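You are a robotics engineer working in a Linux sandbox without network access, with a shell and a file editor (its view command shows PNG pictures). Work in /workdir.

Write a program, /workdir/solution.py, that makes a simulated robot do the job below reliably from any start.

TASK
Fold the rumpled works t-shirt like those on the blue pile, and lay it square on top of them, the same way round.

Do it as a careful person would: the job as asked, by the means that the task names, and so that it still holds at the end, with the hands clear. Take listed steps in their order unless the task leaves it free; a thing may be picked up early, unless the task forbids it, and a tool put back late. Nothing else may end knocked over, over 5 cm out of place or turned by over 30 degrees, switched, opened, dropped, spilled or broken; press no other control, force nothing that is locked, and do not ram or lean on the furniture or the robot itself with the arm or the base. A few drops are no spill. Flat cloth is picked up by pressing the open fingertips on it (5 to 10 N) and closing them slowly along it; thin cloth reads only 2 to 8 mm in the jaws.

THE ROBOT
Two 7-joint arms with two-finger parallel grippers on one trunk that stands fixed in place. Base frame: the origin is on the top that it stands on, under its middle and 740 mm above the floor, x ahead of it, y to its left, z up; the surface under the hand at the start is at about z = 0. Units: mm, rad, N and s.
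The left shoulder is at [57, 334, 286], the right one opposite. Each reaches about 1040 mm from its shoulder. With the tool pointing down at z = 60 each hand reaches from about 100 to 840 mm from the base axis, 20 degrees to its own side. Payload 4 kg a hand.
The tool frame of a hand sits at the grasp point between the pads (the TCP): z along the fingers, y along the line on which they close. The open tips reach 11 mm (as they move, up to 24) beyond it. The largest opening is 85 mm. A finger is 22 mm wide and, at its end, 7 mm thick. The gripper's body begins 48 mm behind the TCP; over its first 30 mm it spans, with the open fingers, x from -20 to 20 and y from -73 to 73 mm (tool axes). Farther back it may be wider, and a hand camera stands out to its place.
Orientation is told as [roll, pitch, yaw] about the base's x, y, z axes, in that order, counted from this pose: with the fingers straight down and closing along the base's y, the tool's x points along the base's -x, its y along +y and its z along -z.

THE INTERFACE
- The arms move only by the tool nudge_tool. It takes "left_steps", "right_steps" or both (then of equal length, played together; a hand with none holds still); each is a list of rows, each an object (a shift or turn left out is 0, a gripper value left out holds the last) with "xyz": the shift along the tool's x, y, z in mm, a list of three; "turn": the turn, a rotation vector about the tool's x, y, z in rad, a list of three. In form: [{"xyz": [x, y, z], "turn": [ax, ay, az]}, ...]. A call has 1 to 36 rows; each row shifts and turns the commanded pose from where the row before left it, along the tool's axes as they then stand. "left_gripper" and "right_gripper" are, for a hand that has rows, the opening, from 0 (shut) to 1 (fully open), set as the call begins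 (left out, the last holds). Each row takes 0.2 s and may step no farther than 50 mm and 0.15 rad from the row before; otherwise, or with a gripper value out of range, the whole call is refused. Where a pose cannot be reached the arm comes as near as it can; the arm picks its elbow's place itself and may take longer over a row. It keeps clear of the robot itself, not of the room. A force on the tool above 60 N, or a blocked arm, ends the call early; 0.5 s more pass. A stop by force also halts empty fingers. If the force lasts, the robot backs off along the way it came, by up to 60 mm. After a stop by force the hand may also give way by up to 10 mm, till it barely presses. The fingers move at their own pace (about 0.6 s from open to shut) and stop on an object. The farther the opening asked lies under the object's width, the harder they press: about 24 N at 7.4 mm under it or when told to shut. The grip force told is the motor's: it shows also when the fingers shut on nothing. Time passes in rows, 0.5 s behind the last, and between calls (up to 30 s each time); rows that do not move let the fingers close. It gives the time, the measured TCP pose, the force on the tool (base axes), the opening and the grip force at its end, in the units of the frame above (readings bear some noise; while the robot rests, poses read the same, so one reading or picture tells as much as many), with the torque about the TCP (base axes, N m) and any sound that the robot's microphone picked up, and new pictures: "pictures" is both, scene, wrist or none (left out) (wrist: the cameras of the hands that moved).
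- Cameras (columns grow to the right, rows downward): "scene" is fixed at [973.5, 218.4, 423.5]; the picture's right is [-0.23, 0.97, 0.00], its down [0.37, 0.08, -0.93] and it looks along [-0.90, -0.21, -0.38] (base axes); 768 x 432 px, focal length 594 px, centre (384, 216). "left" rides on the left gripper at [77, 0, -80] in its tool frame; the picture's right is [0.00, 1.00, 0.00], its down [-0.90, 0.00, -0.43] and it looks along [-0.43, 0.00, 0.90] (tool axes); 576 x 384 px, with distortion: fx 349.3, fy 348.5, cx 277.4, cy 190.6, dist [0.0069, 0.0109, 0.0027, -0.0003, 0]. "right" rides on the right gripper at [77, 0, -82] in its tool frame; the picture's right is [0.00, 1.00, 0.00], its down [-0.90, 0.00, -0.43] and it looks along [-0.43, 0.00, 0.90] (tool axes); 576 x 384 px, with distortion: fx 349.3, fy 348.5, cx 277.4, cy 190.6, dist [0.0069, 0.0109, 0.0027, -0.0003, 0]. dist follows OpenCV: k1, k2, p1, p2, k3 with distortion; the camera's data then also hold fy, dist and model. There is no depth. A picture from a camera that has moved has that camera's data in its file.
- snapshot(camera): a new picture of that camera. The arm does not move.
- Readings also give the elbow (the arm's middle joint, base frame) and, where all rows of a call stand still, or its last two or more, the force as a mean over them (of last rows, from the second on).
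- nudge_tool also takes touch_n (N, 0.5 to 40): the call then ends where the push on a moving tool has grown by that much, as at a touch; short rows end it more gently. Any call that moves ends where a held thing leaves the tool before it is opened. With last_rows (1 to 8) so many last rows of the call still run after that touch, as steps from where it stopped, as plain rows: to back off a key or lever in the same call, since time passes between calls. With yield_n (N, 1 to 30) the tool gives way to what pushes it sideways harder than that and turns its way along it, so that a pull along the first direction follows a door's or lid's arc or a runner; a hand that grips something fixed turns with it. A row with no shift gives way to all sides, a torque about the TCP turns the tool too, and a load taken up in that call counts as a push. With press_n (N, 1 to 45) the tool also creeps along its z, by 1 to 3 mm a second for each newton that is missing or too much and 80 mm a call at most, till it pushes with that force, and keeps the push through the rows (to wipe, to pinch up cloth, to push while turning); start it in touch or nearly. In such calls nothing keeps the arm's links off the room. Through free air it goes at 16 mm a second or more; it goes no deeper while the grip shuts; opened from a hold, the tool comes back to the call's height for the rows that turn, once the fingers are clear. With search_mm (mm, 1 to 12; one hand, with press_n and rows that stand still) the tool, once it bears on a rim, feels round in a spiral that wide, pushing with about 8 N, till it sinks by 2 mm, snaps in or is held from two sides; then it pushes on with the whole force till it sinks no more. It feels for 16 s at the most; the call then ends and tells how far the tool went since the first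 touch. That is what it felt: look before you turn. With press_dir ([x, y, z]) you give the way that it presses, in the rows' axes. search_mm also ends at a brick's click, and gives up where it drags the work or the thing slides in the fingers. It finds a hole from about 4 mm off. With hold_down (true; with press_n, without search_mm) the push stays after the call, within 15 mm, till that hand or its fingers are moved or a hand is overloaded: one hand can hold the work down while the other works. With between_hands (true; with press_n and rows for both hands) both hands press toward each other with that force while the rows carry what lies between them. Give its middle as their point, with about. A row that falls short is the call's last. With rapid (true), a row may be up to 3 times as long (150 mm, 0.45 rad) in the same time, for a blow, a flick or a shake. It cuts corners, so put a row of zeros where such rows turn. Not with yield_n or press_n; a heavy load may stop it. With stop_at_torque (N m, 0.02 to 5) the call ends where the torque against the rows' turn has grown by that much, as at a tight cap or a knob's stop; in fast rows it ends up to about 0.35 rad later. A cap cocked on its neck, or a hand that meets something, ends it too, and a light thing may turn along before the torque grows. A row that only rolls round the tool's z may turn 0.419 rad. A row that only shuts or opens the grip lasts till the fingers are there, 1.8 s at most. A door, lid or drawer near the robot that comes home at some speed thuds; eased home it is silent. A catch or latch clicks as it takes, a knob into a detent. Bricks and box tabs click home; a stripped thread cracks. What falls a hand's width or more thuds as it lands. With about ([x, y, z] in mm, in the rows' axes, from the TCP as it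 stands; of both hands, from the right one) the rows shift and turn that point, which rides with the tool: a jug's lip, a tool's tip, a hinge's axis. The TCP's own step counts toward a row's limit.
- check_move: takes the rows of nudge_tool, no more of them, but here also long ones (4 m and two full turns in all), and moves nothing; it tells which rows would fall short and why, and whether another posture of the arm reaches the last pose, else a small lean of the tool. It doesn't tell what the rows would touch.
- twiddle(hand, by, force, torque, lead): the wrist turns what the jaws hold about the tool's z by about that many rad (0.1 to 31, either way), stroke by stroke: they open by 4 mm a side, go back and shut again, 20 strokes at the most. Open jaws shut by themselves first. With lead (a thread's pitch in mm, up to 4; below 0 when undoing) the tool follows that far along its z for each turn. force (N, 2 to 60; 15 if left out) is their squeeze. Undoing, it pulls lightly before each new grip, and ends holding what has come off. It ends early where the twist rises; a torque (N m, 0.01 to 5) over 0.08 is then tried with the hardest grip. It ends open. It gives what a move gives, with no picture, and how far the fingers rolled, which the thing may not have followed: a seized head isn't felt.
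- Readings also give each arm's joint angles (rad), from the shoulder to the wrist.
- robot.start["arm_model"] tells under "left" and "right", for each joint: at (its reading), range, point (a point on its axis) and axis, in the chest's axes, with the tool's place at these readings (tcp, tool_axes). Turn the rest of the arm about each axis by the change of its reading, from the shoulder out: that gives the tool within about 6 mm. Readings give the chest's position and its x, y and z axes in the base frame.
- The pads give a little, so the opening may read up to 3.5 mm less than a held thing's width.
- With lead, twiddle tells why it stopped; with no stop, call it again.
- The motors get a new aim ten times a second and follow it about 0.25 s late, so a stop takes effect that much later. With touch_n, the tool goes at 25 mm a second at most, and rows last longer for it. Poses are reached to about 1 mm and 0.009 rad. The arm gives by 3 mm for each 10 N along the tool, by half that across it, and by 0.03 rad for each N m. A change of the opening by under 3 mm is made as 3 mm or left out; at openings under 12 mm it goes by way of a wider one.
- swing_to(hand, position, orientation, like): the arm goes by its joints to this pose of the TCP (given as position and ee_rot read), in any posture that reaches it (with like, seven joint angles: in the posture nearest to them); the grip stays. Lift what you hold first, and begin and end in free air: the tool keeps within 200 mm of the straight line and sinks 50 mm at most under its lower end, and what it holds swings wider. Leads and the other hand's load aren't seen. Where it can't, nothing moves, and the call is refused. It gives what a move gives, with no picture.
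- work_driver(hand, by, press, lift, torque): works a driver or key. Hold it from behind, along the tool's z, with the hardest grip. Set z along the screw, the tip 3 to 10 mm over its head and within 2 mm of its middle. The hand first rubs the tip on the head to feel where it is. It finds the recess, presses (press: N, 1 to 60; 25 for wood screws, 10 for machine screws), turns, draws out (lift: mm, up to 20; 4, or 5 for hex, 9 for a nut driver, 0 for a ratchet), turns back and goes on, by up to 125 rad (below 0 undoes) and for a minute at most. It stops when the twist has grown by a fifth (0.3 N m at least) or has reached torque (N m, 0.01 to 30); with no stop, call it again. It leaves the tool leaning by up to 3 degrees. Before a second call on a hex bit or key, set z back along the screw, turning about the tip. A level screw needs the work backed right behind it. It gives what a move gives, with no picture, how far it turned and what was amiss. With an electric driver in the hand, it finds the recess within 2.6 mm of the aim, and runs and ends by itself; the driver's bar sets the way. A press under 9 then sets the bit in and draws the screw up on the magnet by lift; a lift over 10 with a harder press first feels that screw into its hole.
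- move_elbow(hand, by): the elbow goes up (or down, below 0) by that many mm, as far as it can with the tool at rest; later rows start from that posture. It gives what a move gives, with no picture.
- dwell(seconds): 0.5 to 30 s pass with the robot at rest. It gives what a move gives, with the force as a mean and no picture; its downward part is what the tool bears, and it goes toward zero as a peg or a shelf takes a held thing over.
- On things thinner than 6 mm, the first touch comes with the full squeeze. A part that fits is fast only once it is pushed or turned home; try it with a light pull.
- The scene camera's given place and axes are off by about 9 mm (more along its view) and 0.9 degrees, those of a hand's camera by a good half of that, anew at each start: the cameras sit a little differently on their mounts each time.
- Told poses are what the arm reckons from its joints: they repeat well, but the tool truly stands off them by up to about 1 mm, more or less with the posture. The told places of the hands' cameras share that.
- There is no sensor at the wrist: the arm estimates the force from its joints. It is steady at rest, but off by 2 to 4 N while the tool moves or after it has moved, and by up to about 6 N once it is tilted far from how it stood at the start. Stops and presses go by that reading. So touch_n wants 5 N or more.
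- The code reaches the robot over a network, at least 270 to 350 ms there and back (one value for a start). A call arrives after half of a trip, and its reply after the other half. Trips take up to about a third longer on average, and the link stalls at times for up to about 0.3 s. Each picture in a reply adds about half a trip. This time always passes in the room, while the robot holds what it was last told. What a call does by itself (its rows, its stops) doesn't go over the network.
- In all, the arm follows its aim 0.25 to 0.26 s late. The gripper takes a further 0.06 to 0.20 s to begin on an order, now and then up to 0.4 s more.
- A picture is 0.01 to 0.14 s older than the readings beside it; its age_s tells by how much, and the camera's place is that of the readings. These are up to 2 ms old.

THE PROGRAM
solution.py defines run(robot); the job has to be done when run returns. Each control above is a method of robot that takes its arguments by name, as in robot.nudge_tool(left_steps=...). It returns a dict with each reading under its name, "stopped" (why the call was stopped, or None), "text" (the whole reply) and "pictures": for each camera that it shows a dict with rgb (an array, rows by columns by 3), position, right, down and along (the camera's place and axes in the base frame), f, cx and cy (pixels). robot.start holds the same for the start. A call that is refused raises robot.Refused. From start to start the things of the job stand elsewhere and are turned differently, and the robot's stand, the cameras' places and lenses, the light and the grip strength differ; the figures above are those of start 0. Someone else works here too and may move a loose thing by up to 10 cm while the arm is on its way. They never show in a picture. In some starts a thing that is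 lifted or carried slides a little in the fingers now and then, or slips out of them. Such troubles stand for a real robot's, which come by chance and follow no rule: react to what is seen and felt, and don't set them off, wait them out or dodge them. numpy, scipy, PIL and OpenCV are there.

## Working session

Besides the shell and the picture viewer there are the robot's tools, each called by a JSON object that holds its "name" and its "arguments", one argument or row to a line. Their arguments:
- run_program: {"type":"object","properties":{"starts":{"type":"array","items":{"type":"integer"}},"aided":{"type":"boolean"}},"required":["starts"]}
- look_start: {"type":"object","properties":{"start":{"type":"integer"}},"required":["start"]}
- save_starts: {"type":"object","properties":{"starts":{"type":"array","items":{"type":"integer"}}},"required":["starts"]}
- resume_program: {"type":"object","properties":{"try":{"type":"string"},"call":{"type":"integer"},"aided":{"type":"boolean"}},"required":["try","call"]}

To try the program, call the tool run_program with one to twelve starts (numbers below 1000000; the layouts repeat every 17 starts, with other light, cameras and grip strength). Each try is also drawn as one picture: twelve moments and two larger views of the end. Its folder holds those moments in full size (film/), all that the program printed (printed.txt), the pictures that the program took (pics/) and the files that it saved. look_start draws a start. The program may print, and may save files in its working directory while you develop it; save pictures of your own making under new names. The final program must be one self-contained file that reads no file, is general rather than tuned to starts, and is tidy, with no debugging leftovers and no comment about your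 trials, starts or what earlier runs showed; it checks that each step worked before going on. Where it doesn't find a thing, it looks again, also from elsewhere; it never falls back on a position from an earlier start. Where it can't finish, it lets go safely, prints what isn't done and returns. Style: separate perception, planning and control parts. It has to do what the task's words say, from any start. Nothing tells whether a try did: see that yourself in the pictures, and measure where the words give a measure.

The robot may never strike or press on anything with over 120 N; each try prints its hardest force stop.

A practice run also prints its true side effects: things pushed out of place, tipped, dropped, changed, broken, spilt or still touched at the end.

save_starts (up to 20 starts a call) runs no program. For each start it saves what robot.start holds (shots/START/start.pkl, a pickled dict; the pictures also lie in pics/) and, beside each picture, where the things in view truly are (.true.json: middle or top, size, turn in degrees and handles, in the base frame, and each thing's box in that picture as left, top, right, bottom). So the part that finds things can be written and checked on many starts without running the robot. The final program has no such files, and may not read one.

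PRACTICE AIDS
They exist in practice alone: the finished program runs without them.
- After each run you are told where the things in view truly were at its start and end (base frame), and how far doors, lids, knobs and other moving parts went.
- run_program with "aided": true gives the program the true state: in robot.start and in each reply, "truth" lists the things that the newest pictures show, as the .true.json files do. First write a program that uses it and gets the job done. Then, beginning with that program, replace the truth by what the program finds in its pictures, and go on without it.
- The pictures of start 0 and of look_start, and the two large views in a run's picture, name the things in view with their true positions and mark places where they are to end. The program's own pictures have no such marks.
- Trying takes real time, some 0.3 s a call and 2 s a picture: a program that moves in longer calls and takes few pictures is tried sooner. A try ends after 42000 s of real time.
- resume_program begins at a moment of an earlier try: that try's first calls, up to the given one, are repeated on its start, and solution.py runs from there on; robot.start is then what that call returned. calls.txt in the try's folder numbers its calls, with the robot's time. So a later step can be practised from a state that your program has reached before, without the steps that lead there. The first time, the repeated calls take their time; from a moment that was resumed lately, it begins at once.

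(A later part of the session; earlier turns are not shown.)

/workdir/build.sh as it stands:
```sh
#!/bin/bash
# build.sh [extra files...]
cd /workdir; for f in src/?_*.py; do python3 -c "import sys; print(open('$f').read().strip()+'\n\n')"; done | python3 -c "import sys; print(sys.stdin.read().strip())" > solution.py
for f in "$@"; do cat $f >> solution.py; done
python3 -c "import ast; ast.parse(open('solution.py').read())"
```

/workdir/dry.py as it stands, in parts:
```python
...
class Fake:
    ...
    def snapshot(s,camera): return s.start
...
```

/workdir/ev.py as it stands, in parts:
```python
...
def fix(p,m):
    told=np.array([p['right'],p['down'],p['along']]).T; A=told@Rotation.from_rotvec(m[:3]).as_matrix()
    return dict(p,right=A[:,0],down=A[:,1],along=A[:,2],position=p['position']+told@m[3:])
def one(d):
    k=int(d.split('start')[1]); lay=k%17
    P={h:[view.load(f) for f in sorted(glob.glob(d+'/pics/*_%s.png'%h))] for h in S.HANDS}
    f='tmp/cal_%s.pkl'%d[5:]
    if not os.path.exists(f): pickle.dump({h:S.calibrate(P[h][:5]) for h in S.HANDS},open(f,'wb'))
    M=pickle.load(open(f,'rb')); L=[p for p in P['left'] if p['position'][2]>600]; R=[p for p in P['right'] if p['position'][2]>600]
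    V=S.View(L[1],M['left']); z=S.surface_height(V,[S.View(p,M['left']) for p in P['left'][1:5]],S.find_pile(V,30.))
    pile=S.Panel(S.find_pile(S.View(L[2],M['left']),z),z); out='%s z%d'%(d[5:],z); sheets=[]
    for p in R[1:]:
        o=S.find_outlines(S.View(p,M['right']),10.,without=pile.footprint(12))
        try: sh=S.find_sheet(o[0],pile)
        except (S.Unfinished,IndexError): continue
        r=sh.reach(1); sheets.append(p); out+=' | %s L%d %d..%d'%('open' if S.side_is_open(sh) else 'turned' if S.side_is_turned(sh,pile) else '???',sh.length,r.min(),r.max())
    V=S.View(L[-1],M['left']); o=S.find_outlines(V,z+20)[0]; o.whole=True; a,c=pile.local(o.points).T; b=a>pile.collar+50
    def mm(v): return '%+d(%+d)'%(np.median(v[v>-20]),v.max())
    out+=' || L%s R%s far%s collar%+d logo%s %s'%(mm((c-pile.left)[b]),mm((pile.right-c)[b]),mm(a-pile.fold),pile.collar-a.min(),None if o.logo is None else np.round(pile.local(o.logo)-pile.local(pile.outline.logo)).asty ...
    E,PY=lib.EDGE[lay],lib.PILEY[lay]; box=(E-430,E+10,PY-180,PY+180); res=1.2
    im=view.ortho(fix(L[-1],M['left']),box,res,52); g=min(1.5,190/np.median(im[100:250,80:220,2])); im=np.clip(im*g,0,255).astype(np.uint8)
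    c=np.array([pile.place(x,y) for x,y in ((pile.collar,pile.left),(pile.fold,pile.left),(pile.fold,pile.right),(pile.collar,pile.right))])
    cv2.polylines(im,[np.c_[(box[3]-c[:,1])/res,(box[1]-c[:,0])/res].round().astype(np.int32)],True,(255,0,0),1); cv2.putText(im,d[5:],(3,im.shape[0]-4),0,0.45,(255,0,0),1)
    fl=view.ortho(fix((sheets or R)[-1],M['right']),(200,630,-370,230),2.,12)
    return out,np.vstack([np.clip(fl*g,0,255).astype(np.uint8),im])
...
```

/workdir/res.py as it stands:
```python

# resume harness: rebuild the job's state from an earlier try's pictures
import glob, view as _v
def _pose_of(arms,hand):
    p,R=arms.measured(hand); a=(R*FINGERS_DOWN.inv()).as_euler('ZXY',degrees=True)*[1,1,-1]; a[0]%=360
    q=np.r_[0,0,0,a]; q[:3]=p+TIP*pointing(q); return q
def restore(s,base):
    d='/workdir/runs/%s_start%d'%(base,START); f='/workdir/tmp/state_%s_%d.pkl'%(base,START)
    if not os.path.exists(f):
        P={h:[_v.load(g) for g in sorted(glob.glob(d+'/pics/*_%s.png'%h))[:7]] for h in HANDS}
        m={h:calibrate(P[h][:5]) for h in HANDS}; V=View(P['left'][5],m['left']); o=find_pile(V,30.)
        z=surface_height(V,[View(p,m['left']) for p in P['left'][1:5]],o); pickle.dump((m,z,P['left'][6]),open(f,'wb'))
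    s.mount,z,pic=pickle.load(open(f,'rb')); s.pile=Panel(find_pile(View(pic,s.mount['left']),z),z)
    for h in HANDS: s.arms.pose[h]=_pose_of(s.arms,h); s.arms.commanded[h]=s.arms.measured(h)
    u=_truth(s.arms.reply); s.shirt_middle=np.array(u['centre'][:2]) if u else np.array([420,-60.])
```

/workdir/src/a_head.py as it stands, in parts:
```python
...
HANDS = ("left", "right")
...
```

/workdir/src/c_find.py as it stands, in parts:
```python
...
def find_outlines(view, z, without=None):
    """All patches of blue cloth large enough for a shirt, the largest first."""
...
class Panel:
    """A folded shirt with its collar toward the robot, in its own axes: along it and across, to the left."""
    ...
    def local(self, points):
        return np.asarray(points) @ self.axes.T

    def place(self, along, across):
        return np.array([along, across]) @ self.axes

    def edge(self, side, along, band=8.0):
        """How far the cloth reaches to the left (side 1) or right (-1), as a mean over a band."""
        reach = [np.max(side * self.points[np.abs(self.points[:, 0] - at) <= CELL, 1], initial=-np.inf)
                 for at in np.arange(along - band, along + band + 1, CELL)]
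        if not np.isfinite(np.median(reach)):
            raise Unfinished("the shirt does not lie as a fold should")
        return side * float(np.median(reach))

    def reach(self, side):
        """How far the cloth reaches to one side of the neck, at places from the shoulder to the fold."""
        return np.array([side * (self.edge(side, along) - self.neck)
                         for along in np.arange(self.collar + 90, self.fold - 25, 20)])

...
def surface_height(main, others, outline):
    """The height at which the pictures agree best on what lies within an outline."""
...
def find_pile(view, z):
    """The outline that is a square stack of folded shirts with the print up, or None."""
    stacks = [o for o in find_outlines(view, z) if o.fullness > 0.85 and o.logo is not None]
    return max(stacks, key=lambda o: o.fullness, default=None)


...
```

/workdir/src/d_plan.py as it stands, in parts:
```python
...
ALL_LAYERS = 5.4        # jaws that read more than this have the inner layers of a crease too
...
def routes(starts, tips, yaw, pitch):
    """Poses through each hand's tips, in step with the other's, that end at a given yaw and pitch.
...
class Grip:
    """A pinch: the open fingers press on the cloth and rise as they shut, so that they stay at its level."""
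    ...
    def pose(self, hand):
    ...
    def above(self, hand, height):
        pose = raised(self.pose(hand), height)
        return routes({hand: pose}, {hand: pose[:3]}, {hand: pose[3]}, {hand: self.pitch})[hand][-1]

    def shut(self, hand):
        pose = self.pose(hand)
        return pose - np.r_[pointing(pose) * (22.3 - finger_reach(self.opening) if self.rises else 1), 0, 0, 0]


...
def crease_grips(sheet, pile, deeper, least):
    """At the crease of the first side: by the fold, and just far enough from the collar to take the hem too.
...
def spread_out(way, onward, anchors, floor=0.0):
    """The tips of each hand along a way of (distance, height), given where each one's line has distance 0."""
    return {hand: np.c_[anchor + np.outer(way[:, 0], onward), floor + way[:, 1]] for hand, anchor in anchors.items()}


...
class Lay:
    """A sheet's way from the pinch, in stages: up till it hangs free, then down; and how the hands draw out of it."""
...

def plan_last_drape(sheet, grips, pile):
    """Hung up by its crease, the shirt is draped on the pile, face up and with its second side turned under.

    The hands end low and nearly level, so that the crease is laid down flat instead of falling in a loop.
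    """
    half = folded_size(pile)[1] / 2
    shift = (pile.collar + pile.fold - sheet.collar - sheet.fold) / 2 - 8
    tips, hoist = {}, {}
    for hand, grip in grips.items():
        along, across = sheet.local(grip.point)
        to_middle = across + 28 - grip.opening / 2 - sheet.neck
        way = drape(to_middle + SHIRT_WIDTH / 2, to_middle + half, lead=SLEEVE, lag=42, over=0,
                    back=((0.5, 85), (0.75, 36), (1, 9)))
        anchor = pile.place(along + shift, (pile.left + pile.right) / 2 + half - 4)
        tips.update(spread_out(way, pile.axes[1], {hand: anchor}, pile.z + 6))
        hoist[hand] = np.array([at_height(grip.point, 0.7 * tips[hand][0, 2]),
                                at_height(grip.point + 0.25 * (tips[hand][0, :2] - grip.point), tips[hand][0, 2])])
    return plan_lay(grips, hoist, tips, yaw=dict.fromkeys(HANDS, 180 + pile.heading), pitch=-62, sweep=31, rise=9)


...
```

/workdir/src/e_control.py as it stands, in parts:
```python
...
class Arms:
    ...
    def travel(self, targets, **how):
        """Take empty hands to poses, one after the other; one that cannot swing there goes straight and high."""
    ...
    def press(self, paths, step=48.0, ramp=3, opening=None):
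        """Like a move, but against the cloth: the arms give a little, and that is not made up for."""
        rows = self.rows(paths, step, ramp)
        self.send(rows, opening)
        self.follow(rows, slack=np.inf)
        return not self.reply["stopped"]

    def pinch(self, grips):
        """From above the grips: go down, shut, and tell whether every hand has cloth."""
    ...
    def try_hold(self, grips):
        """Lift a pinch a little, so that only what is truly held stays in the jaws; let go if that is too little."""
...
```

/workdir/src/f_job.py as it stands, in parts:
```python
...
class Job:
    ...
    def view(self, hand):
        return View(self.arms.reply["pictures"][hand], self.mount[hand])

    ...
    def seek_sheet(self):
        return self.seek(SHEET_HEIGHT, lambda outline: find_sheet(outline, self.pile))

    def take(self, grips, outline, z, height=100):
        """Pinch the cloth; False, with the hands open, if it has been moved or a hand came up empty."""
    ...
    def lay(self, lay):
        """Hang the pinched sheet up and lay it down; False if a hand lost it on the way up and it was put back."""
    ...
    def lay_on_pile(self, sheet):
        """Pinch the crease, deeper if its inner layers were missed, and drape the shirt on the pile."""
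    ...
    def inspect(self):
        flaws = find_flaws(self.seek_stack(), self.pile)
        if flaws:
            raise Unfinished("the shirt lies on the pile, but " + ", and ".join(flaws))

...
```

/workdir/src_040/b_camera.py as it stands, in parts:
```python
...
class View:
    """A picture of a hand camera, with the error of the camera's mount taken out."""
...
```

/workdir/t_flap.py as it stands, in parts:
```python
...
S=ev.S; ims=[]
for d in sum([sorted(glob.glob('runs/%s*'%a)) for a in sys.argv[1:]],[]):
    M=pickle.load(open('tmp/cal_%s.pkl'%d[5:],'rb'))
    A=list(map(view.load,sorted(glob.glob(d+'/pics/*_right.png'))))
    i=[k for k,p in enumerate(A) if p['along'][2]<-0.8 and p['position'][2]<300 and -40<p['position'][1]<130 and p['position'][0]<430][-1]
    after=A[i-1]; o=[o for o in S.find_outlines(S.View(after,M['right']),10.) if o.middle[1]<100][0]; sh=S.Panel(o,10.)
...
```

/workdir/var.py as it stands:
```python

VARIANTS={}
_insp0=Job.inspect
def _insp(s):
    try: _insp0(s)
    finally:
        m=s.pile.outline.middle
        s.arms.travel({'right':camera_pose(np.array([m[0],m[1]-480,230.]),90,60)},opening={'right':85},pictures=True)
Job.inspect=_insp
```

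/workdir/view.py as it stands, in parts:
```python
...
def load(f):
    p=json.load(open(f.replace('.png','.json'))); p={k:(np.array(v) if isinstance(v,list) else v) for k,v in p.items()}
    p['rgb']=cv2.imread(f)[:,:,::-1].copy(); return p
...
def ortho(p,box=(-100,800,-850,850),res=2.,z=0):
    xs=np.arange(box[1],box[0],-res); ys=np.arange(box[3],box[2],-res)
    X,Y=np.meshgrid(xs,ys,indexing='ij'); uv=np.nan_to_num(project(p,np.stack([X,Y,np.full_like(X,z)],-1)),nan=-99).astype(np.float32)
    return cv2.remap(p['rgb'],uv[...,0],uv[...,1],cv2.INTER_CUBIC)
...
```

View /workdir/tmp/m.png

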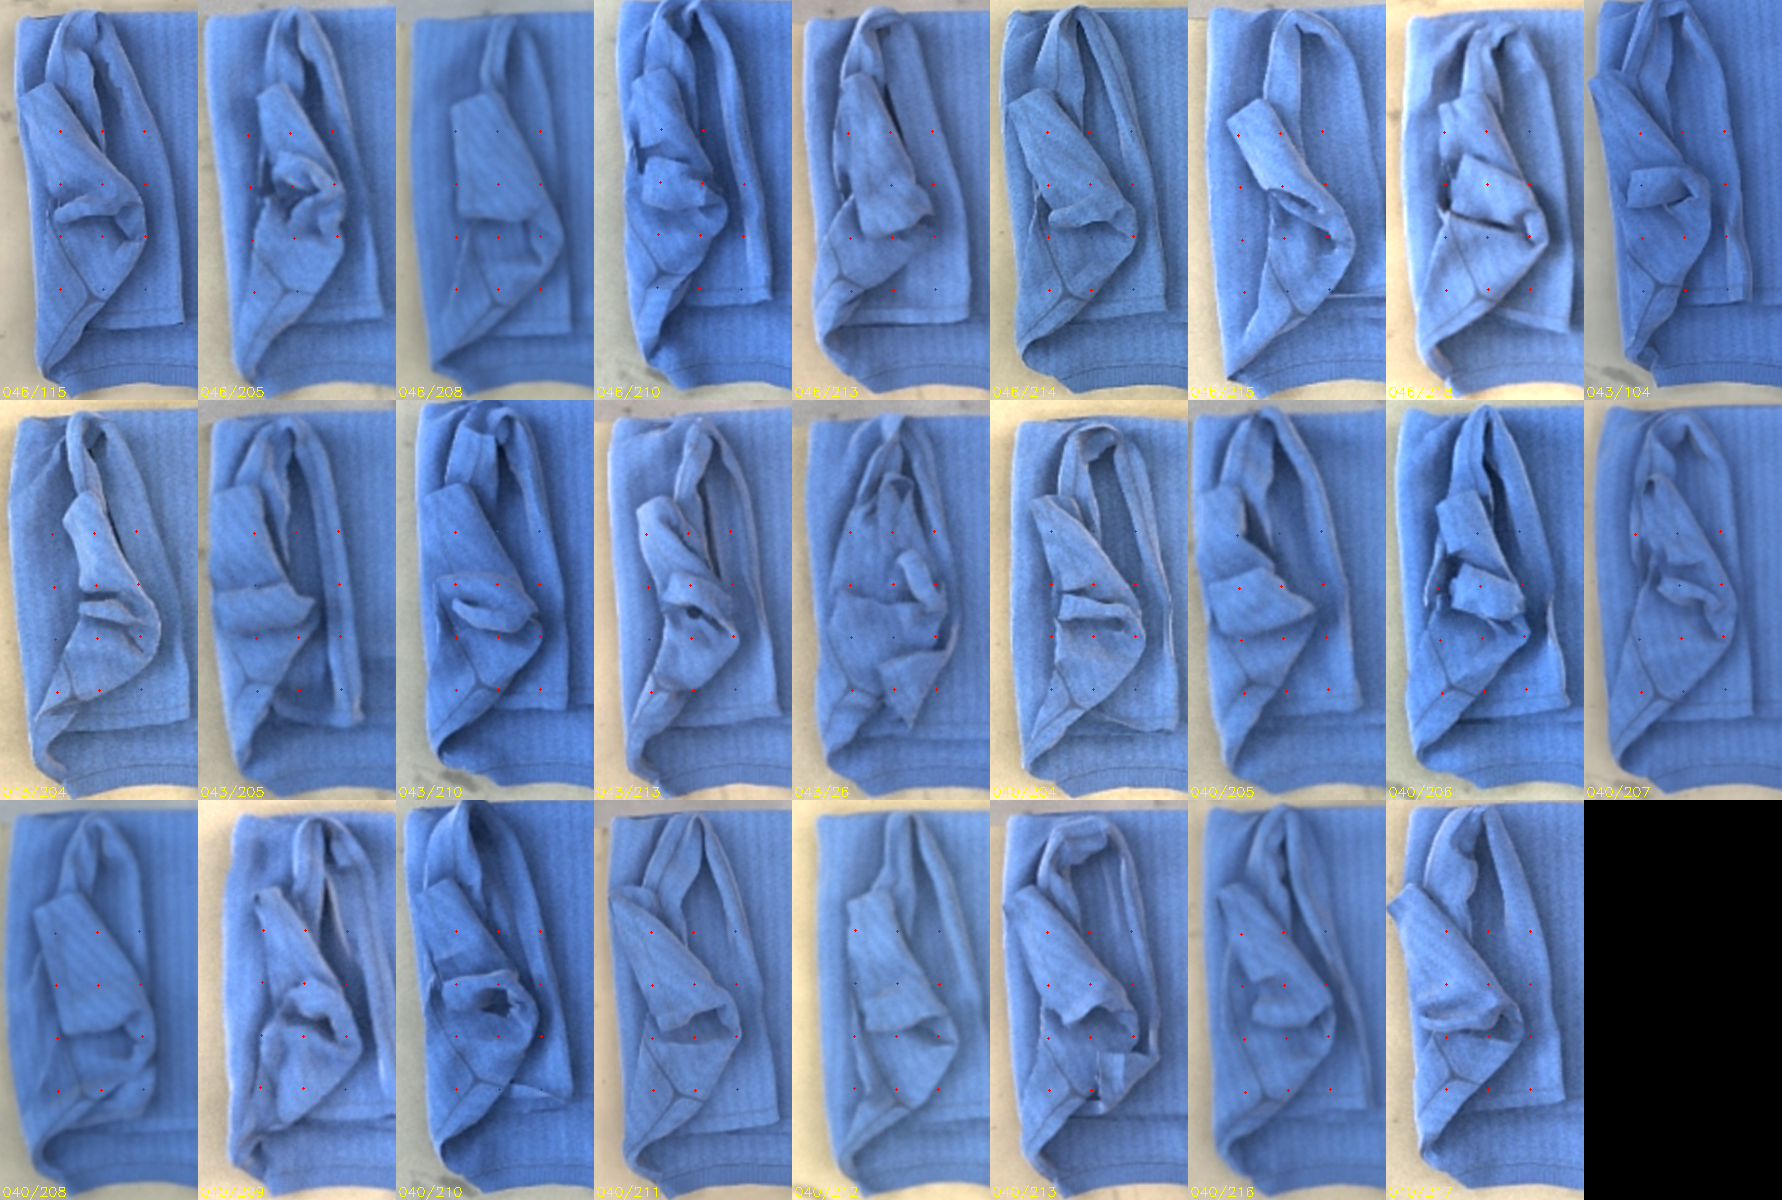

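```bash
cd /workdir && cat > x7.py <<'EOF'

VARIANTS={}
BASE='043'
def _do(s):
    restore(s,BASE); sheet=s.seek_sheet()
    grips={'right':Grip(sheet.place(sheet.collar+178,sheet.neck+42),270+sheet.heading,70,19)}
    g=grips['right']
    tips=spread_out(np.array([(15,50),(50,58),(85,34)]),-sheet.axes[1],{'right':g.point})
    path=routes({'right':g.shut('right')},tips,{'right':g.yaw},{'right':0})
    print(s.take(grips,sheet.outline,sheet.z))
    s.lay(Lay([],[path],np.zeros(2)))
    sheet=s.seek_sheet(); print(sheet.reach(1))
Job.do=_do
EOF
./build.sh dev.py res.py x7.py; sed -n 44,52p runs/043_start213/calls.txt | cut -c1-150
```

```text
44 139.8 s nudge_tool
45 142.9 s nudge_tool
46 145.6 s nudge_tool
47 151.6 s swing_to
48 156.5 s swing_to
49 158.1 s nudge_tool
50 163.4 s swing_to
51 168.6 s swing_to
52 169.8 s nudge_tool
```

{"name": "resume_program", "arguments": {
  "try": "043_start213",
  "call": 49,
  "aided": true
}}

```text
start 213: the program ran to its end; ended at 191 s after 13 calls; force stops 0; side effects: none; picture: runs/047_start213/film.png
truly, at the start (base frame, mm): works t-shirt middle [366.0, 43.0, 12.0], its own corners (two of the hem, then the upper outer ends) [[263.0, 238.0, 2.0], [362.0, -250.0, 2.0], [418.0, 39.0, 34.0], [512.0, 74.0, 28.0]], the middle of its top edge [161.0, 91.0, 2.0], 37% lying open; folded works t-shirt middle [376.0, 524.0, 29.0], turned 91.0 degrees; folded works t-shirt middle [359.0, 519.0, 9.0], turned 89.0 degrees
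truly, at the end (base frame, mm): works t-shirt middle [428.0, -103.0, 13.0], its own corners (two of the hem, then the upper outer ends) [[296.0, -95.0, 12.0], [300.0, -278.0, 3.0], [443.0, -282.0, 1.0], [392.0, -111.0, 63.0]], the middle of its top edge [229.0, -52.0, 2.0], 32% lying open
Done: the shirt lies folded on the pile.
```

```bash
cd /workdir; cat runs/047_start213/log.txt | cut -c1-200; ls runs/047_start213/pics/*right.png; cat > t_ba.py <<'EOF'
# t_ba.py DIR : all high right-hand overhead pictures of a try, side by side
import sys,glob,cv2,numpy as np,view
ims=[]
for d in sum([sorted(glob.glob('runs/%s*'%a)) for a in sys.argv[1:]],[]):
    for f in sorted(glob.glob(d+'/pics/*_right.png')):
        p=view.load(f)
        if p['position'][2]>600:
            b=view.ortho(p,(190,620,-230,120),0.8,15).astype(float); b=np.clip(b*200/np.median(b[100:300,250:350,2]),0,255).astype(np.uint8)
            cv2.putText(b,f[5:].replace('/pics/',' '),(2,14),0,0.45,(255,0,0),1); ims.append(b)
cv2.imwrite('tmp/m.png',np.hstack(ims[-4:])[:,:,::-1])
EOF
python3 t_ba.py 047
```

```text
layout 9 None /workdir/runs/047_start213
      panel z30 deg 0.9 collar 207 fold 563 len 356 left 656 right 378 w 278 neck 514 logo [445.5 518.3] full 0.95 True
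1 seek.travel[0] t=159.7 02:01:48  | l [279, 524, 566] F0 w85.1 | r [282, -61, 565] F0 w84.8
2 seek.travel[0] t=161.0 02:01:50  | l [279, 524, 566] F0 w85.1 | r [293, -82, 564] F0 w84.8
3 seek.travel.move.play[2] t=162.3 02:01:52  | l [279, 524, 566] F0 w85.1 | r [293, -82, 564] F0 w84.8
      cloth [[301, -88, 17], [301, -274, 3], [443, -282, 1], [405, -1, 61]] neck [234.0, -46.0, 2.0] top 61.0 c [432.0, -82.0, 12.0] size None
      panel z30 deg 0.8 collar 206 fold 563 len 356 left 657 right 379 w 278 neck 514 logo [445.2 518.9] full 0.95 True
      panel z10 deg 1.9 collar 224 fold 591 len 367 left 60 right -280 w 340 neck -54 logo None full 0.85 True
4 travel[0] t=169.1 02:01:59  | l [279, 524, 566] F0 w85.1 | r [402, 2, 135] F0 w84.8
5 travel.move.play[2] t=170.4 02:02:01  | l [279, 524, 566] F0 w85.1 | r [402, 2, 135] F0 w84.8
      cloth [[301, -88, 17], [301, -274, 3], [443, -282, 1], [405, -1, 61]] neck [234.0, -46.0, 2.0] top 61.0 c [432.0, -82.0, 12.0] size None
6 pinch.press[5] t=172.5 02:02:15  | l [279, 524, 566] F0 w85.1 | r [402, 2, 34] F2 w70.1
7 pinch.press[1] t=174.8 02:03:08  | l [279, 524, 566] F0 w85.1 | r [404, 2, 38] F6 w18.4
8 pinch.press[1] t=176.4 02:03:45  | l [279, 524, 566] F0 w85.1 | r [403, 2, 42] F1 w8.0
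True
9 carry.move.play[5] t=178.4 02:04:33  | l [279, 524, 566] F0 w85.1 | r [405, -83, 72] F0 w7.7
10 release.play[7] t=181.1 02:05:22  | l [279, 524, 566] F0 w85.1 | r [405, -83, 162] F0 w29.6
11 seek.travel[0] t=182.2 02:05:30  | l [279, 524, 566] F0 w85.1 | r [405, -83, 162] F0 w29.6
12 seek.travel[0] t=188.9 02:05:38  | l [279, 524, 566] F0 w85.1 | r [284, -115, 564] F-1 w29.6
13 seek.travel.move.play[2] t=190.8 02:05:42  | l [279, 524, 566] F0 w85.1 | r [284, -115, 565] F0 w85.1
      cloth [[296, -95, 12], [300, -278, 3], [443, -282, 1], [392, -111, 63]] neck [229.0, -52.0, 2.0] top 64.0 c [428.0, -103.0, 13.0] size None
      panel z30 deg 0.8 collar 206 fold 563 len 356 left 656 right 379 w 278 neck 514 logo [445.4 518.7] full 0.95 True
      panel z10 deg 3.1 collar 217 fold 582 len 365 left 17 right -290 w 307 neck -63 logo None full 0.84 True
[72.5 73.6 74.7 76.7 76.3 77.1 78.  79.1 79.9 80.6 79.5 80.  80.9]
Done: the shirt lies folded on the pile.
runs/047_start213/pics/071_right.png
runs/047_start213/pics/074_right.png
runs/047_start213/pics/077_right.png
runs/047_start213/pics/087_right.png
```

View /workdir/tmp/m.png

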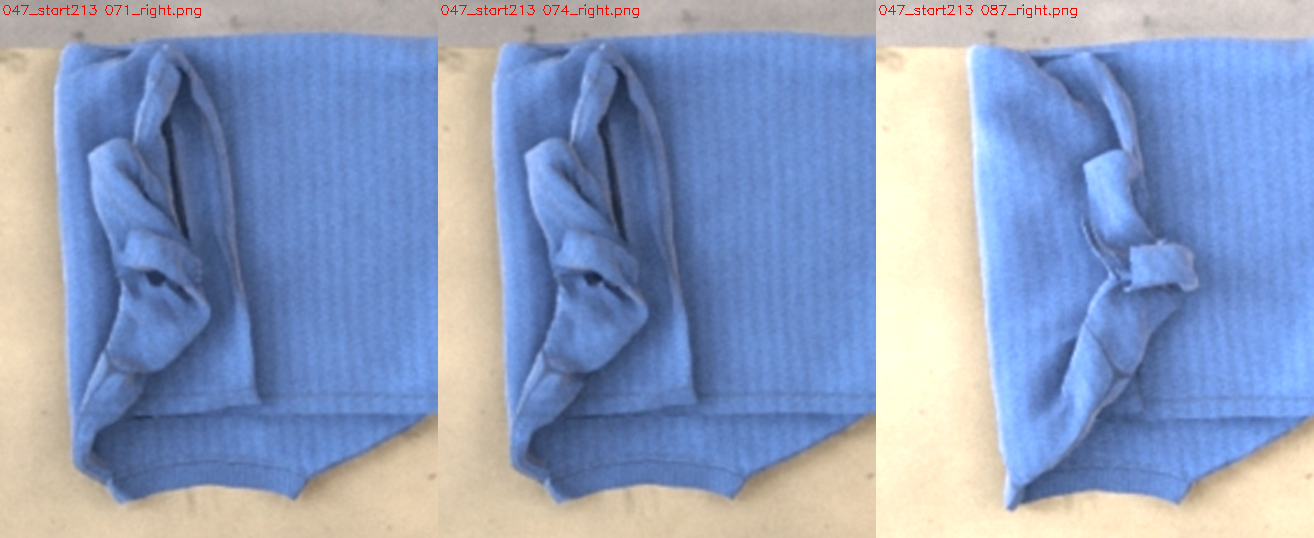

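```bash
cd /workdir && cat > x8.py <<'EOF'

VARIANTS={}
BASE='046'
LEVEL,OUT,LEAN=20,68,0
def _snap(s): s.arms.robot.snapshot(camera='right')
def _do(s):
    restore(s,BASE); A=s.arms; sheet=s.seek_sheet()
    grips=crease_grips(sheet,s.pile,0,ALL_LAYERS); lay=plan_last_drape(sheet,grips,s.pile)
    g=grips['right']; start=Grip(g.point+OUT*sheet.axes[1],g.yaw,g.opening,LEVEL); end=Grip(g.point,g.yaw,g.opening,LEVEL)
    A.travel({'right':start.above('right',100),'left':grips['left'].above('left',100)},opening={'right':60,'left':60})
    A.press({'right':[start.pose('right')]}); _snap(s)
    A.press({'right':[end.pose('right')]},step=25,ramp=2); _snap(s)
    A.press({h:[grips[h].pose(h)] for h in HANDS}); _snap(s)
    print(A.pinch(grips)); _snap(s)
    print(A.try_hold(grips)); _snap(s)
    s.lay(lay); s.inspect()
Job.do=_do
EOF
./build.sh dev.py res.py x8.py; sed -n 44,48p runs/046_start213/calls.txt | cut -c1-150
```

```text
44 150.2 s swing_to
45 155.1 s swing_to
46 157.0 s nudge_tool
47 162.2 s swing_to
48 167.3 s swing_to
```

{"name": "resume_program", "arguments": {
  "try": "046_start213",
  "call": 46,
  "aided": true
}}

```text
start 213: the program ran to its end; ended at 217 s after 27 calls; force stops 0; side effects: none; picture: runs/048_start213/film.png
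truly, at the start (base frame, mm): works t-shirt middle [366.0, 43.0, 12.0], its own corners (two of the hem, then the upper outer ends) [[263.0, 238.0, 2.0], [362.0, -250.0, 2.0], [418.0, 39.0, 34.0], [512.0, 74.0, 28.0]], the middle of its top edge [161.0, 91.0, 2.0], 37% lying open; folded works t-shirt middle [376.0, 524.0, 29.0], turned 91.0 degrees; folded works t-shirt middle [359.0, 519.0, 9.0], turned 89.0 degrees
truly, at the end (base frame, mm): works t-shirt middle [443.0, -87.0, 11.0], its own corners (two of the hem, then the upper outer ends) [[310.0, -102.0, 27.0], [327.0, -288.0, 12.0], [435.0, -278.0, 1.0], [389.0, -21.0, 36.0]], the middle of its top edge [240.0, -70.0, 2.0], 36% lying open
Not done: the shirt is not neatly folded on the pile; the shirt lies beside the pile.
22 move.play[1] t=217.2 02:30:43  | l [278, 524, 566] F-1 w85.1 | r [283, -122, 565] F0 w85.1
```

```bash
cd /workdir; cat runs/048_start213/log.txt | cut -c1-200; ls runs/048_start213/pics/*right.png; cat > t_pics.py <<'EOF'
# t_pics.py RUN hand first count [flip] : raw pictures side by side
import sys,glob,cv2,numpy as np
d=glob.glob('runs/%s*'%sys.argv[1])[0]; F=sorted(glob.glob(d+'/pics/*_%s.png'%sys.argv[2]))[int(sys.argv[3]):][:int(sys.argv[4])]
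ims=[]
for f in F:
    i=cv2.imread(f); cv2.putText(i,f.split('/')[-1],(2,14),0,0.5,(0,0,255),1); ims.append(i)
while len(ims)%3: ims.append(ims[0]*0)
cv2.imwrite('tmp/m.png',np.vstack([np.hstack(ims[i:i+3]) for i in range(0,len(ims),3)]))
EOF
python3 t_pics.py 048 right 1 6
```

```text
layout 9 None /workdir/runs/048_start213
      panel z30 deg 0.9 collar 207 fold 564 len 356 left 655 right 378 w 278 neck 514 logo [446.2 517.6] full 0.95 True
1 seek.travel[0] t=162.9 02:24:07  | l [279, 524, 567] F-2 w85.1 | r [282, -72, 564] F0 w85.1
2 seek.travel[0] t=164.2 02:24:09  | l [279, 524, 567] F-2 w85.1 | r [295, -83, 564] F0 w85.1
3 seek.travel.move.play[2] t=165.5 02:24:11  | l [279, 524, 567] F-2 w85.1 | r [294, -82, 564] F0 w85.1
      cloth [[303, -78, 37], [302, -276, 14], [412, -281, 1], [381, -8, 35]] neck [235.0, -47.0, 2.0] top 53.0 c [434.0, -82.0, 12.0] size None
      panel z30 deg 0.8 collar 206 fold 562 len 356 left 657 right 379 w 278 neck 514 logo [445.2 518.8] full 0.94 True
      panel z10 deg 1.1 collar 226 fold 592 len 366 left 70 right -280 w 350 neck -51 logo None full 0.84 True
4 [0] t=170.2 02:24:17  | l [279, 524, 567] F-2 w85.1 | r [310, 115, 138] F0 w85.1
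5 [0] t=175.4 02:24:22  | l [559, 55, 124] F0 w85.1 | r [310, 115, 138] F0 w85.1
6 move.play[2] t=177.0 02:24:24  | l [559, 55, 125] F0 w60.5 | r [310, 115, 138] F0 w60.0
7 [5] t=178.9 02:24:29  | l [559, 55, 125] F0 w60.5 | r [310, 115, 38] F0 w60.0
8 [4] t=181.1 02:24:49  | l [559, 55, 125] F0 w60.5 | r [312, 47, 39] F0 w60.0
9 [5] t=183.6 02:25:35  | l [560, 54, 28] F4 w61.1 | r [312, 48, 28] F8 w61.1
10 press[1] t=185.3 02:26:09  | l [560, 54, 28] F4 w61.1 | r [312, 47, 28] F7 w61.1
11 press[1] t=187.1 02:26:52  | l [561, 53, 33] F11 w20.3 | r [312, 47, 27] F4 w17.9
12 press[1] t=188.9 02:27:39  | l [560, 54, 34] F7 w8.8 | r [312, 47, 28] F0 w0.0
False
13 carry.move.play[3] t=191.1 02:28:32  | l [559, 55, 58] F-3 w8.0 | r [312, 47, 58] F0 w0.0
14 carry.move.play[2] t=192.4 02:29:00  | l [560, 55, 35] F4 w8.0 | r [312, 47, 33] F0 w0.0
15 release.play[7] t=196.2 02:30:09  | l [560, 56, 123] F-2 w30.1 | r [310, 46, 123] F0 w30.1
False
16 carry.move.play[11] t=199.8 02:30:17  | l [557, 59, 388] F-1 w30.1 | r [312, 39, 386] F0 w30.1
17 carry.move.play[12] t=203.2 02:30:25  | l [559, 55, 137] F0 w30.4 | r [310, 46, 138] F0 w30.1
18 release.play[7] t=205.5 02:30:28  | l [560, 56, 228] F0 w30.4 | r [308, 45, 228] F-1 w30.1
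19 seek_stack.travel[0] t=208.9 02:30:33  | l [560, 56, 227] F0 w30.4 | r [283, -123, 565] F0 w30.1
20 seek_stack.travel[0] t=213.9 02:30:39  | l [278, 524, 566] F-1 w30.4 | r [283, -122, 565] F0 w30.1
21 seek_stack.travel.move.play[2] t=215.8 02:30:42  | l [278, 524, 566] F-1 w85.1 | r [283, -122, 565] F0 w85.1
      cloth [[310, -102, 27], [327, -288, 12], [435, -278, 1], [389, -21, 36]] neck [240.0, -70.0, 2.0] top 52.0 c [443.0, -87.0, 11.0] size None
Not done: the shirt is not neatly folded on the pile; the shirt lies beside the pile.
22 move.play[1] t=217.2 02:30:43  | l [278, 524, 566] F-1 w85.1 | r [283, -122, 565] F0 w85.1
runs/048_start213/pics/067_right.png
runs/048_start213/pics/071_right.png
runs/048_start213/pics/077_right.png
runs/048_start213/pics/079_right.png
runs/048_start213/pics/081_right.png
runs/048_start213/pics/086_right.png
runs/048_start213/pics/091_right.png
runs/048_start213/pics/098_right.png
```

View /workdir/tmp/m.png

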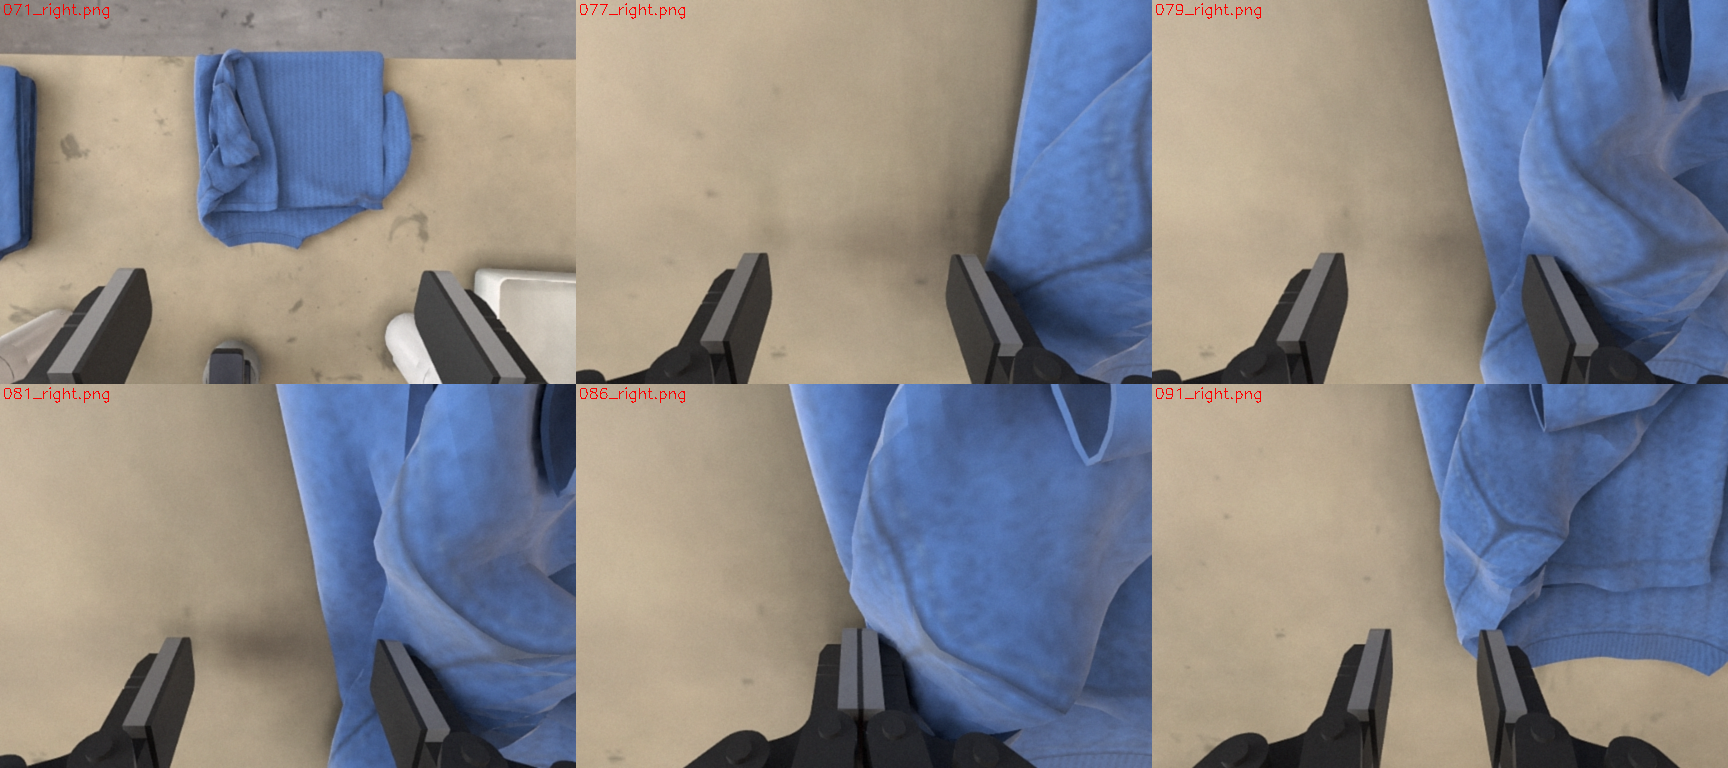

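```bash
cd /workdir && ./build.sh && cat > t_bulge.py <<'EOF'
import ev,sys,glob,pickle,cv2,numpy as np,view,re,lib
from concurrent.futures import ProcessPoolExecutor
S=ev.S; np.set_printoptions(linewidth=220,suppress=True)
def one(d):
    M=pickle.load(open('tmp/cal_%s.pkl'%d[5:],'rb'))
    A=list(map(view.load,sorted(glob.glob(d+'/pics/*_right.png')))); LA=list(map(view.load,sorted(glob.glob(d+'/pics/*_left.png')))); L=[p for p in LA if p['position'][2]>600]
    i=[k for k,p in enumerate(A) if p['along'][2]<-0.8 and p['position'][2]<300 and -40<p['position'][1]<130 and p['position'][0]<430][-1]
    o=[o for o in S.find_outlines(S.View(A[i-1],M['right']),10.) if o.middle[1]<100][0]; sh=S.Panel(o,10.)
    AS=np.array([45,65,85,105,130,160,200,260,320])
    pre=np.array([sh.edge(1,sh.collar+a,4)-sh.neck for a in AS])
    V=S.View(L[1],M['left']); z=S.surface_height(V,[S.View(p,M['left']) for p in LA[1:5]],S.find_pile(V,30.))
    pile=S.Panel(S.find_pile(S.View(L[2],M['left']),z),z)
    o=S.find_outlines(S.View(L[-1],M['left']),z+20)[0]; a,c=pile.local(o.points).T
    post=np.array([pile.right-c[abs(a-pile.collar-x)<5].min() for x in AS]); lft=np.array([c[abs(a-pile.collar-x)<5].max()-pile.left for x in AS[[1,5,8]]])
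    return d[5:],pre,post,lft
if __name__=='__main__':
    ds=sum([sorted(glob.glob('runs/%s*'%a)) for a in sys.argv[1:]],[])
    with ProcessPoolExecutor(6) as ex:
        for d,pre,post,lft in ex.map(one,ds): print('%-13s'%d,' '.join('%3d'%v for v in pre),' |',' '.join('%+3d'%v for v in post),' |',' '.join('%+3d'%v for v in lft))
EOF
python3 t_bulge.py 040 043 046
```

```text
040_start204  108 110 112 114 116 118 118 118 116  |  -6  -5  -5  -3  -4  -4  -7  -4  -1  |  +1  +2  -2
040_start205  104 107 112 113 114 112 117 122 121  |  -3  +0  +0  +0  +0  -4  -7  -6  -3  |  +5  +2  +2
040_start206  110 113 116 115 112 115 115 117 116  |  -3  -1  +0  +1  -4  -8  -7  -4  -1  |  +7  +8  +6
040_start207  110 113 113 114 115 116 119 119 116  |  -4  +2  +2  -3  -8  -8  -9  -8  -3  |  +4  +2  -3
040_start208  112 117 119 122 126 127 130 127 124  |  +4  +6  +6  +7  +3  +1  +2  +3  +2  |  +0  +2  -3
040_start209  110 111 111 109 114 116 119 120 113  |  +9  +6  +4  +2  +1  +0  +0  +1  +0  |  -2  -1  -4
040_start210  102 108 110 110 112 112 118 124 130  |  -4  -1  +0  +0  +3 +11 +10  +7 +10  |  -2  -1  +4
040_start211  110 108 109 109 111 112 116 121 118  |  -1  +0  +1  -2  -4  -3  -3  +0  +2  |  +3  +2  -4
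040_start212  100 104 106 108 111 113 113 116 115  |  -5  -5  -4  -6  -8  -6  -5  -4  +0  |  +7  +4  -1
040_start213  108 108 109 113 115 116 120 121 118  |  -5  -1  +0  -4  -6  -5  -3  +3  +6  |  +7  +4  +2
040_start216  109 113 112 111 111 114 115 115 113  |  -4  +0  +2  +0  -4  -6  -7  -6  -1  |  +0  +0  -4
040_start217  106 108 110 112 110 114 118 130 119  |  -1  +0  +0  -1  -6  -6  -5  -2  +0  |  -2  +2  -3
043_start104  101 102 104 106 107 108 112 121 121  |  -4  -4  -6  -6  -7  -7  -5  -2  +0  |  +4  +5  +4
043_start204  106 108 109 110 113 116 119 121 115  |  -1  -3  -5  -5  -6  -6  -9  -6  -3  |  +5  +4  +5
043_start205  104 109 111 115 116 122 123 124 121  |  -2  +2  +6  +6  +1  +1  -1  +1  +0  |  +3  +4  +0
043_start210  104 110 110 110 110 113 115 117 118  |  -3  -1  +2  +3  +1  -2  -3  +0  -1  |  -4  +0  -1
043_start213  105 106 108 107 108 109 110 112 112  |  -5  -5  -5  -7  -6  -8  -9  -6  -3  |  +1  +2  +2
043_start26   107 113 115 115 112 112 118 121 120  |  -1  +4  +5  +1  -3  -2  +0  +3  +6  |  +1  +0  +0
046_start115  105 105 103 105 105 107 111 121 123  |  -6  +0  +0  -1  +0  -2  +0  +5  +2  |  +8  +2  -1
046_start205  105 104 105 105 106 108 111 116 118  |  -5  -4  -4  -6  -6  -7  -5  -2  -3  |  +1  +1  -4
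046_start208  106 110 112 114 118 122 124 123 123  |  -1  -1  -3  -2  -4  -4  -1  +1  +4  |  +1  +0  -3
046_start210  100 104 109 109 114 114 115 121 126  |  -5  -5  -5  -3  -2  +5  -1  +1  +6  |  -2  -3  -1
046_start213  108 113 115 117 112 112 117 122 120  |  -2 +12 +12  +8  +3  -4  -5  -6  -5  |  +0  +2  -1
046_start214  111 113 112 110 112 115 119 124 123  |  -2  -2  -2  -2  -3  -5  -3  +0  +2  |  +2  +3  -2
046_start215  103 104 106 107 108 111 111 111 106  |  -6  -6  -5  -7  -7  -8  -7  -6  -3  |  -3  -5  -5
046_start218  107 107 109 113 114 118 120 119 115  |  -2  +0  -5  -5  -4  -4  -3  -4  -4  |  +0  -3  -2
```

```bash
cd /workdir && cp -r src src_046 && python3 - <<'EOF'
p='src/d_plan.py'; s=open(p).read()
s=s.replace('''def plan_last_drape(sheet, grips, pile):''','''def pleat_spread(sheet, along):
    """How much farther out the crease comes to lie where the shoulder bulges over it in a pleat."""
    return float(np.clip(sheet.edge(1, along) - sheet.edge(1, along + 55) + 4, 0, 8))


def plan_last_drape(sheet, grips, pile):''')
s=s.replace('''        to_middle = across + 28 - grip.opening / 2 - sheet.neck
''','''        to_middle = across + 28 - grip.opening / 2 - sheet.neck
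        if hand == "right":
            to_middle -= pleat_spread(sheet, along)
''')
open(p,'w').write(s)
EOF
cat > x9.py <<'EOF'

VARIANTS={}
BASE='046'
def _do(s):
    restore(s,BASE); A=s.arms; sheet=s.seek_sheet()
    print('spread',pleat_spread(sheet,sheet.local(crease_grips(sheet,s.pile,0,0)['right'].point)[0]))
    s.lay_on_pile(sheet); s.inspect()
Job.do=_do
EOF
./build.sh dev.py var.py res.py x9.py
```

```text
(no output)
```

{"name": "resume_program", "arguments": {
  "try": "046_start213",
  "call": 46,
  "aided": true
}}

```text
start 213: the program ran to its end; ended at 217 s after 21 calls; force stops 0; side effects: none; picture: runs/049_start213/film.png
truly, at the start (base frame, mm): works t-shirt middle [366.0, 43.0, 12.0], its own corners (two of the hem, then the upper outer ends) [[263.0, 238.0, 2.0], [362.0, -250.0, 2.0], [418.0, 39.0, 34.0], [512.0, 74.0, 28.0]], the middle of its top edge [161.0, 91.0, 2.0], 37% lying open; folded works t-shirt middle [376.0, 524.0, 29.0], turned 91.0 degrees; folded works t-shirt middle [359.0, 519.0, 9.0], turned 89.0 degrees
truly, at the end (base frame, mm): works t-shirt middle [393.0, 523.0, 52.0], its own corners (two of the hem, then the upper outer ends) [[257.0, 511.0, 41.0], [247.0, 569.0, 41.0], [351.0, 483.0, 40.0], [341.0, 545.0, 44.0]], the middle of its top edge [206.0, 521.0, 41.0], 28% lying open; folded works t-shirt middle [376.0, 524.0, 29.0], turned 91.0 degrees; folded works t-shirt middle [359.0, 519.0, 9.0], turned 89.0 degrees
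Not done: the shirt is not neatly folded on the pile; the shirt lies on the pile, but cloth sticks out of its right edge.
21 move.play[1] t=217.0 02:43:15  | l [279, 524, 566] F0 w85.1 | r [383, 154, 232] F-2 w84.8
```

```bash
cd /workdir; grep -v 'travel\|cloth' runs/049_start213/log.txt | cut -c1-160; cat > t_end.py <<'EOF'
# t_end.py BASE RUN... : end states of resumed tries (calibration of the base try)
import sys,glob,pickle,cv2,numpy as np,view,lib
from ev import S,fix
cols=[]
for d in sum([sorted(glob.glob('runs/%s*'%a)) for a in sys.argv[2:]],[]):
    k=int(d.split('start')[1]); lay=k%17; M,z,pic=pickle.load(open('tmp/state_%s_%d.pkl'%(sys.argv[1],k),'rb'))
    pile=S.Panel(S.find_pile(S.View(pic,M['left']),z),z)
    L=[p for p in map(view.load,sorted(glob.glob(d+'/pics/*_left.png'))) if p['position'][2]>600]
    o=S.find_outlines(S.View(L[-1],M['left']),z+20)[0]; a,c=pile.local(o.points).T; AS=np.array([45,65,85,105,130,160,200,260,320])
    print(d[5:],' '.join('%+3d'%(pile.right-c[abs(a-pile.collar-x)<5].min()) for x in AS),'|',' '.join('%+3d'%(c[abs(a-pile.collar-x)<5].max()-pile.left) for x in AS[[1,5,8]]),'| collar %+d far %+d'%(pile.collar-a.min(),a.max()-pile.fold))
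    E,PY=lib.EDGE[lay],lib.PILEY[lay]; box=(E-420,E+0,PY-168,PY+168)
    im=view.ortho(fix(L[-1],M['left']),box,0.75,52)[:560,:448].astype(float); im=np.clip(im*200/np.median(im[150:400,100:350,2]),0,255).astype(np.uint8)
    cv2.putText(im,d[5:],(3,im.shape[0]-6),0,0.6,(255,0,0),1)
    p=view.load(sorted(glob.glob(d+'/pics/*_right.png'))[-1]); s=cv2.resize(p['rgb'][::-1,::-1][100:260,130:450],(448,224),interpolation=cv2.INTER_CUBIC)
    cols.append(np.vstack([im,s]))
cv2.imwrite('tmp/m.png',np.hstack(cols)[:,:,::-1])
EOF
python3 t_end.py 046 046_start213 049
```

```text
layout 9 None /workdir/runs/049_start213
      panel z30 deg 0.9 collar 207 fold 564 len 356 left 655 right 378 w 278 neck 514 logo [446.2 517.6] full 0.95 True
      panel z30 deg 0.8 collar 206 fold 562 len 356 left 657 right 379 w 278 neck 514 logo [445.1 518.7] full 0.94 True
      panel z10 deg 1.1 collar 226 fold 592 len 367 left 69 right -281 w 350 neck -51 logo None full 0.84 True
spread 8.0
7 take.pinch.press[5] t=175.0 02:34:50  | l [560, 55, 28] F6 w61.6 | r [312, 49, 26] F5 w60.8
8 take.pinch.press[1] t=176.5 02:35:27  | l [562, 54, 33] F11 w20.0 | r [314, 49, 31] F14 w19.5
9 take.pinch.press[1] t=178.1 02:36:14  | l [561, 57, 34] F6 w8.0 | r [313, 50, 32] F6 w8.0
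10 try_hold.carry.move.play[3] t=179.6 02:36:55  | l [559, 57, 58] F-1 w7.2 | r [312, 49, 58] F0 w7.7
11 lay.carry.move.play[10] t=182.4 02:37:57  | l [558, 61, 390] F0 w7.2 | r [312, 41, 382] F-1 w7.7
12 lay.carry.move.play[17] t=186.8 02:39:27  | l [509, 478, 538] F0 w7.2 | r [279, 446, 512] F-5 w7.2
13 lay.carry.move.play[9] t=189.5 02:40:36  | l [516, 629, 314] F-2 w7.2 | r [273, 604, 282] F-5 w7.2
14 lay.carry.move.play[10] t=192.3 02:41:59  | l [522, 393, 66] F0 w7.2 | r [275, 400, 65] F-4 w7.2
15 lay.release.play[7] t=195.4 02:42:47  | l [523, 362, 172] F-3 w30.1 | r [276, 369, 170] F-4 w30.4
19 [0] t=214.4 02:43:10  | l [279, 524, 566] F0 w85.1 | r [384, 154, 206] F-2 w84.8
20 move.play[2] t=215.7 02:43:13  | l [279, 524, 566] F0 w85.1 | r [384, 154, 207] F-2 w84.8
21 move.play[1] t=217.0 02:43:15  | l [279, 524, 566] F0 w85.1 | r [383, 154, 232] F-2 w84.8
046_start213  -2 +12 +12  +8  +3  -4  -5  -6  -5 |  +0  +2  -1 | collar +7 far +0
049_start213  -6  +4  +6  +2  -5  -8  -9  -6  -3 |  +2  +0  -1 | collar +5 far +2
```

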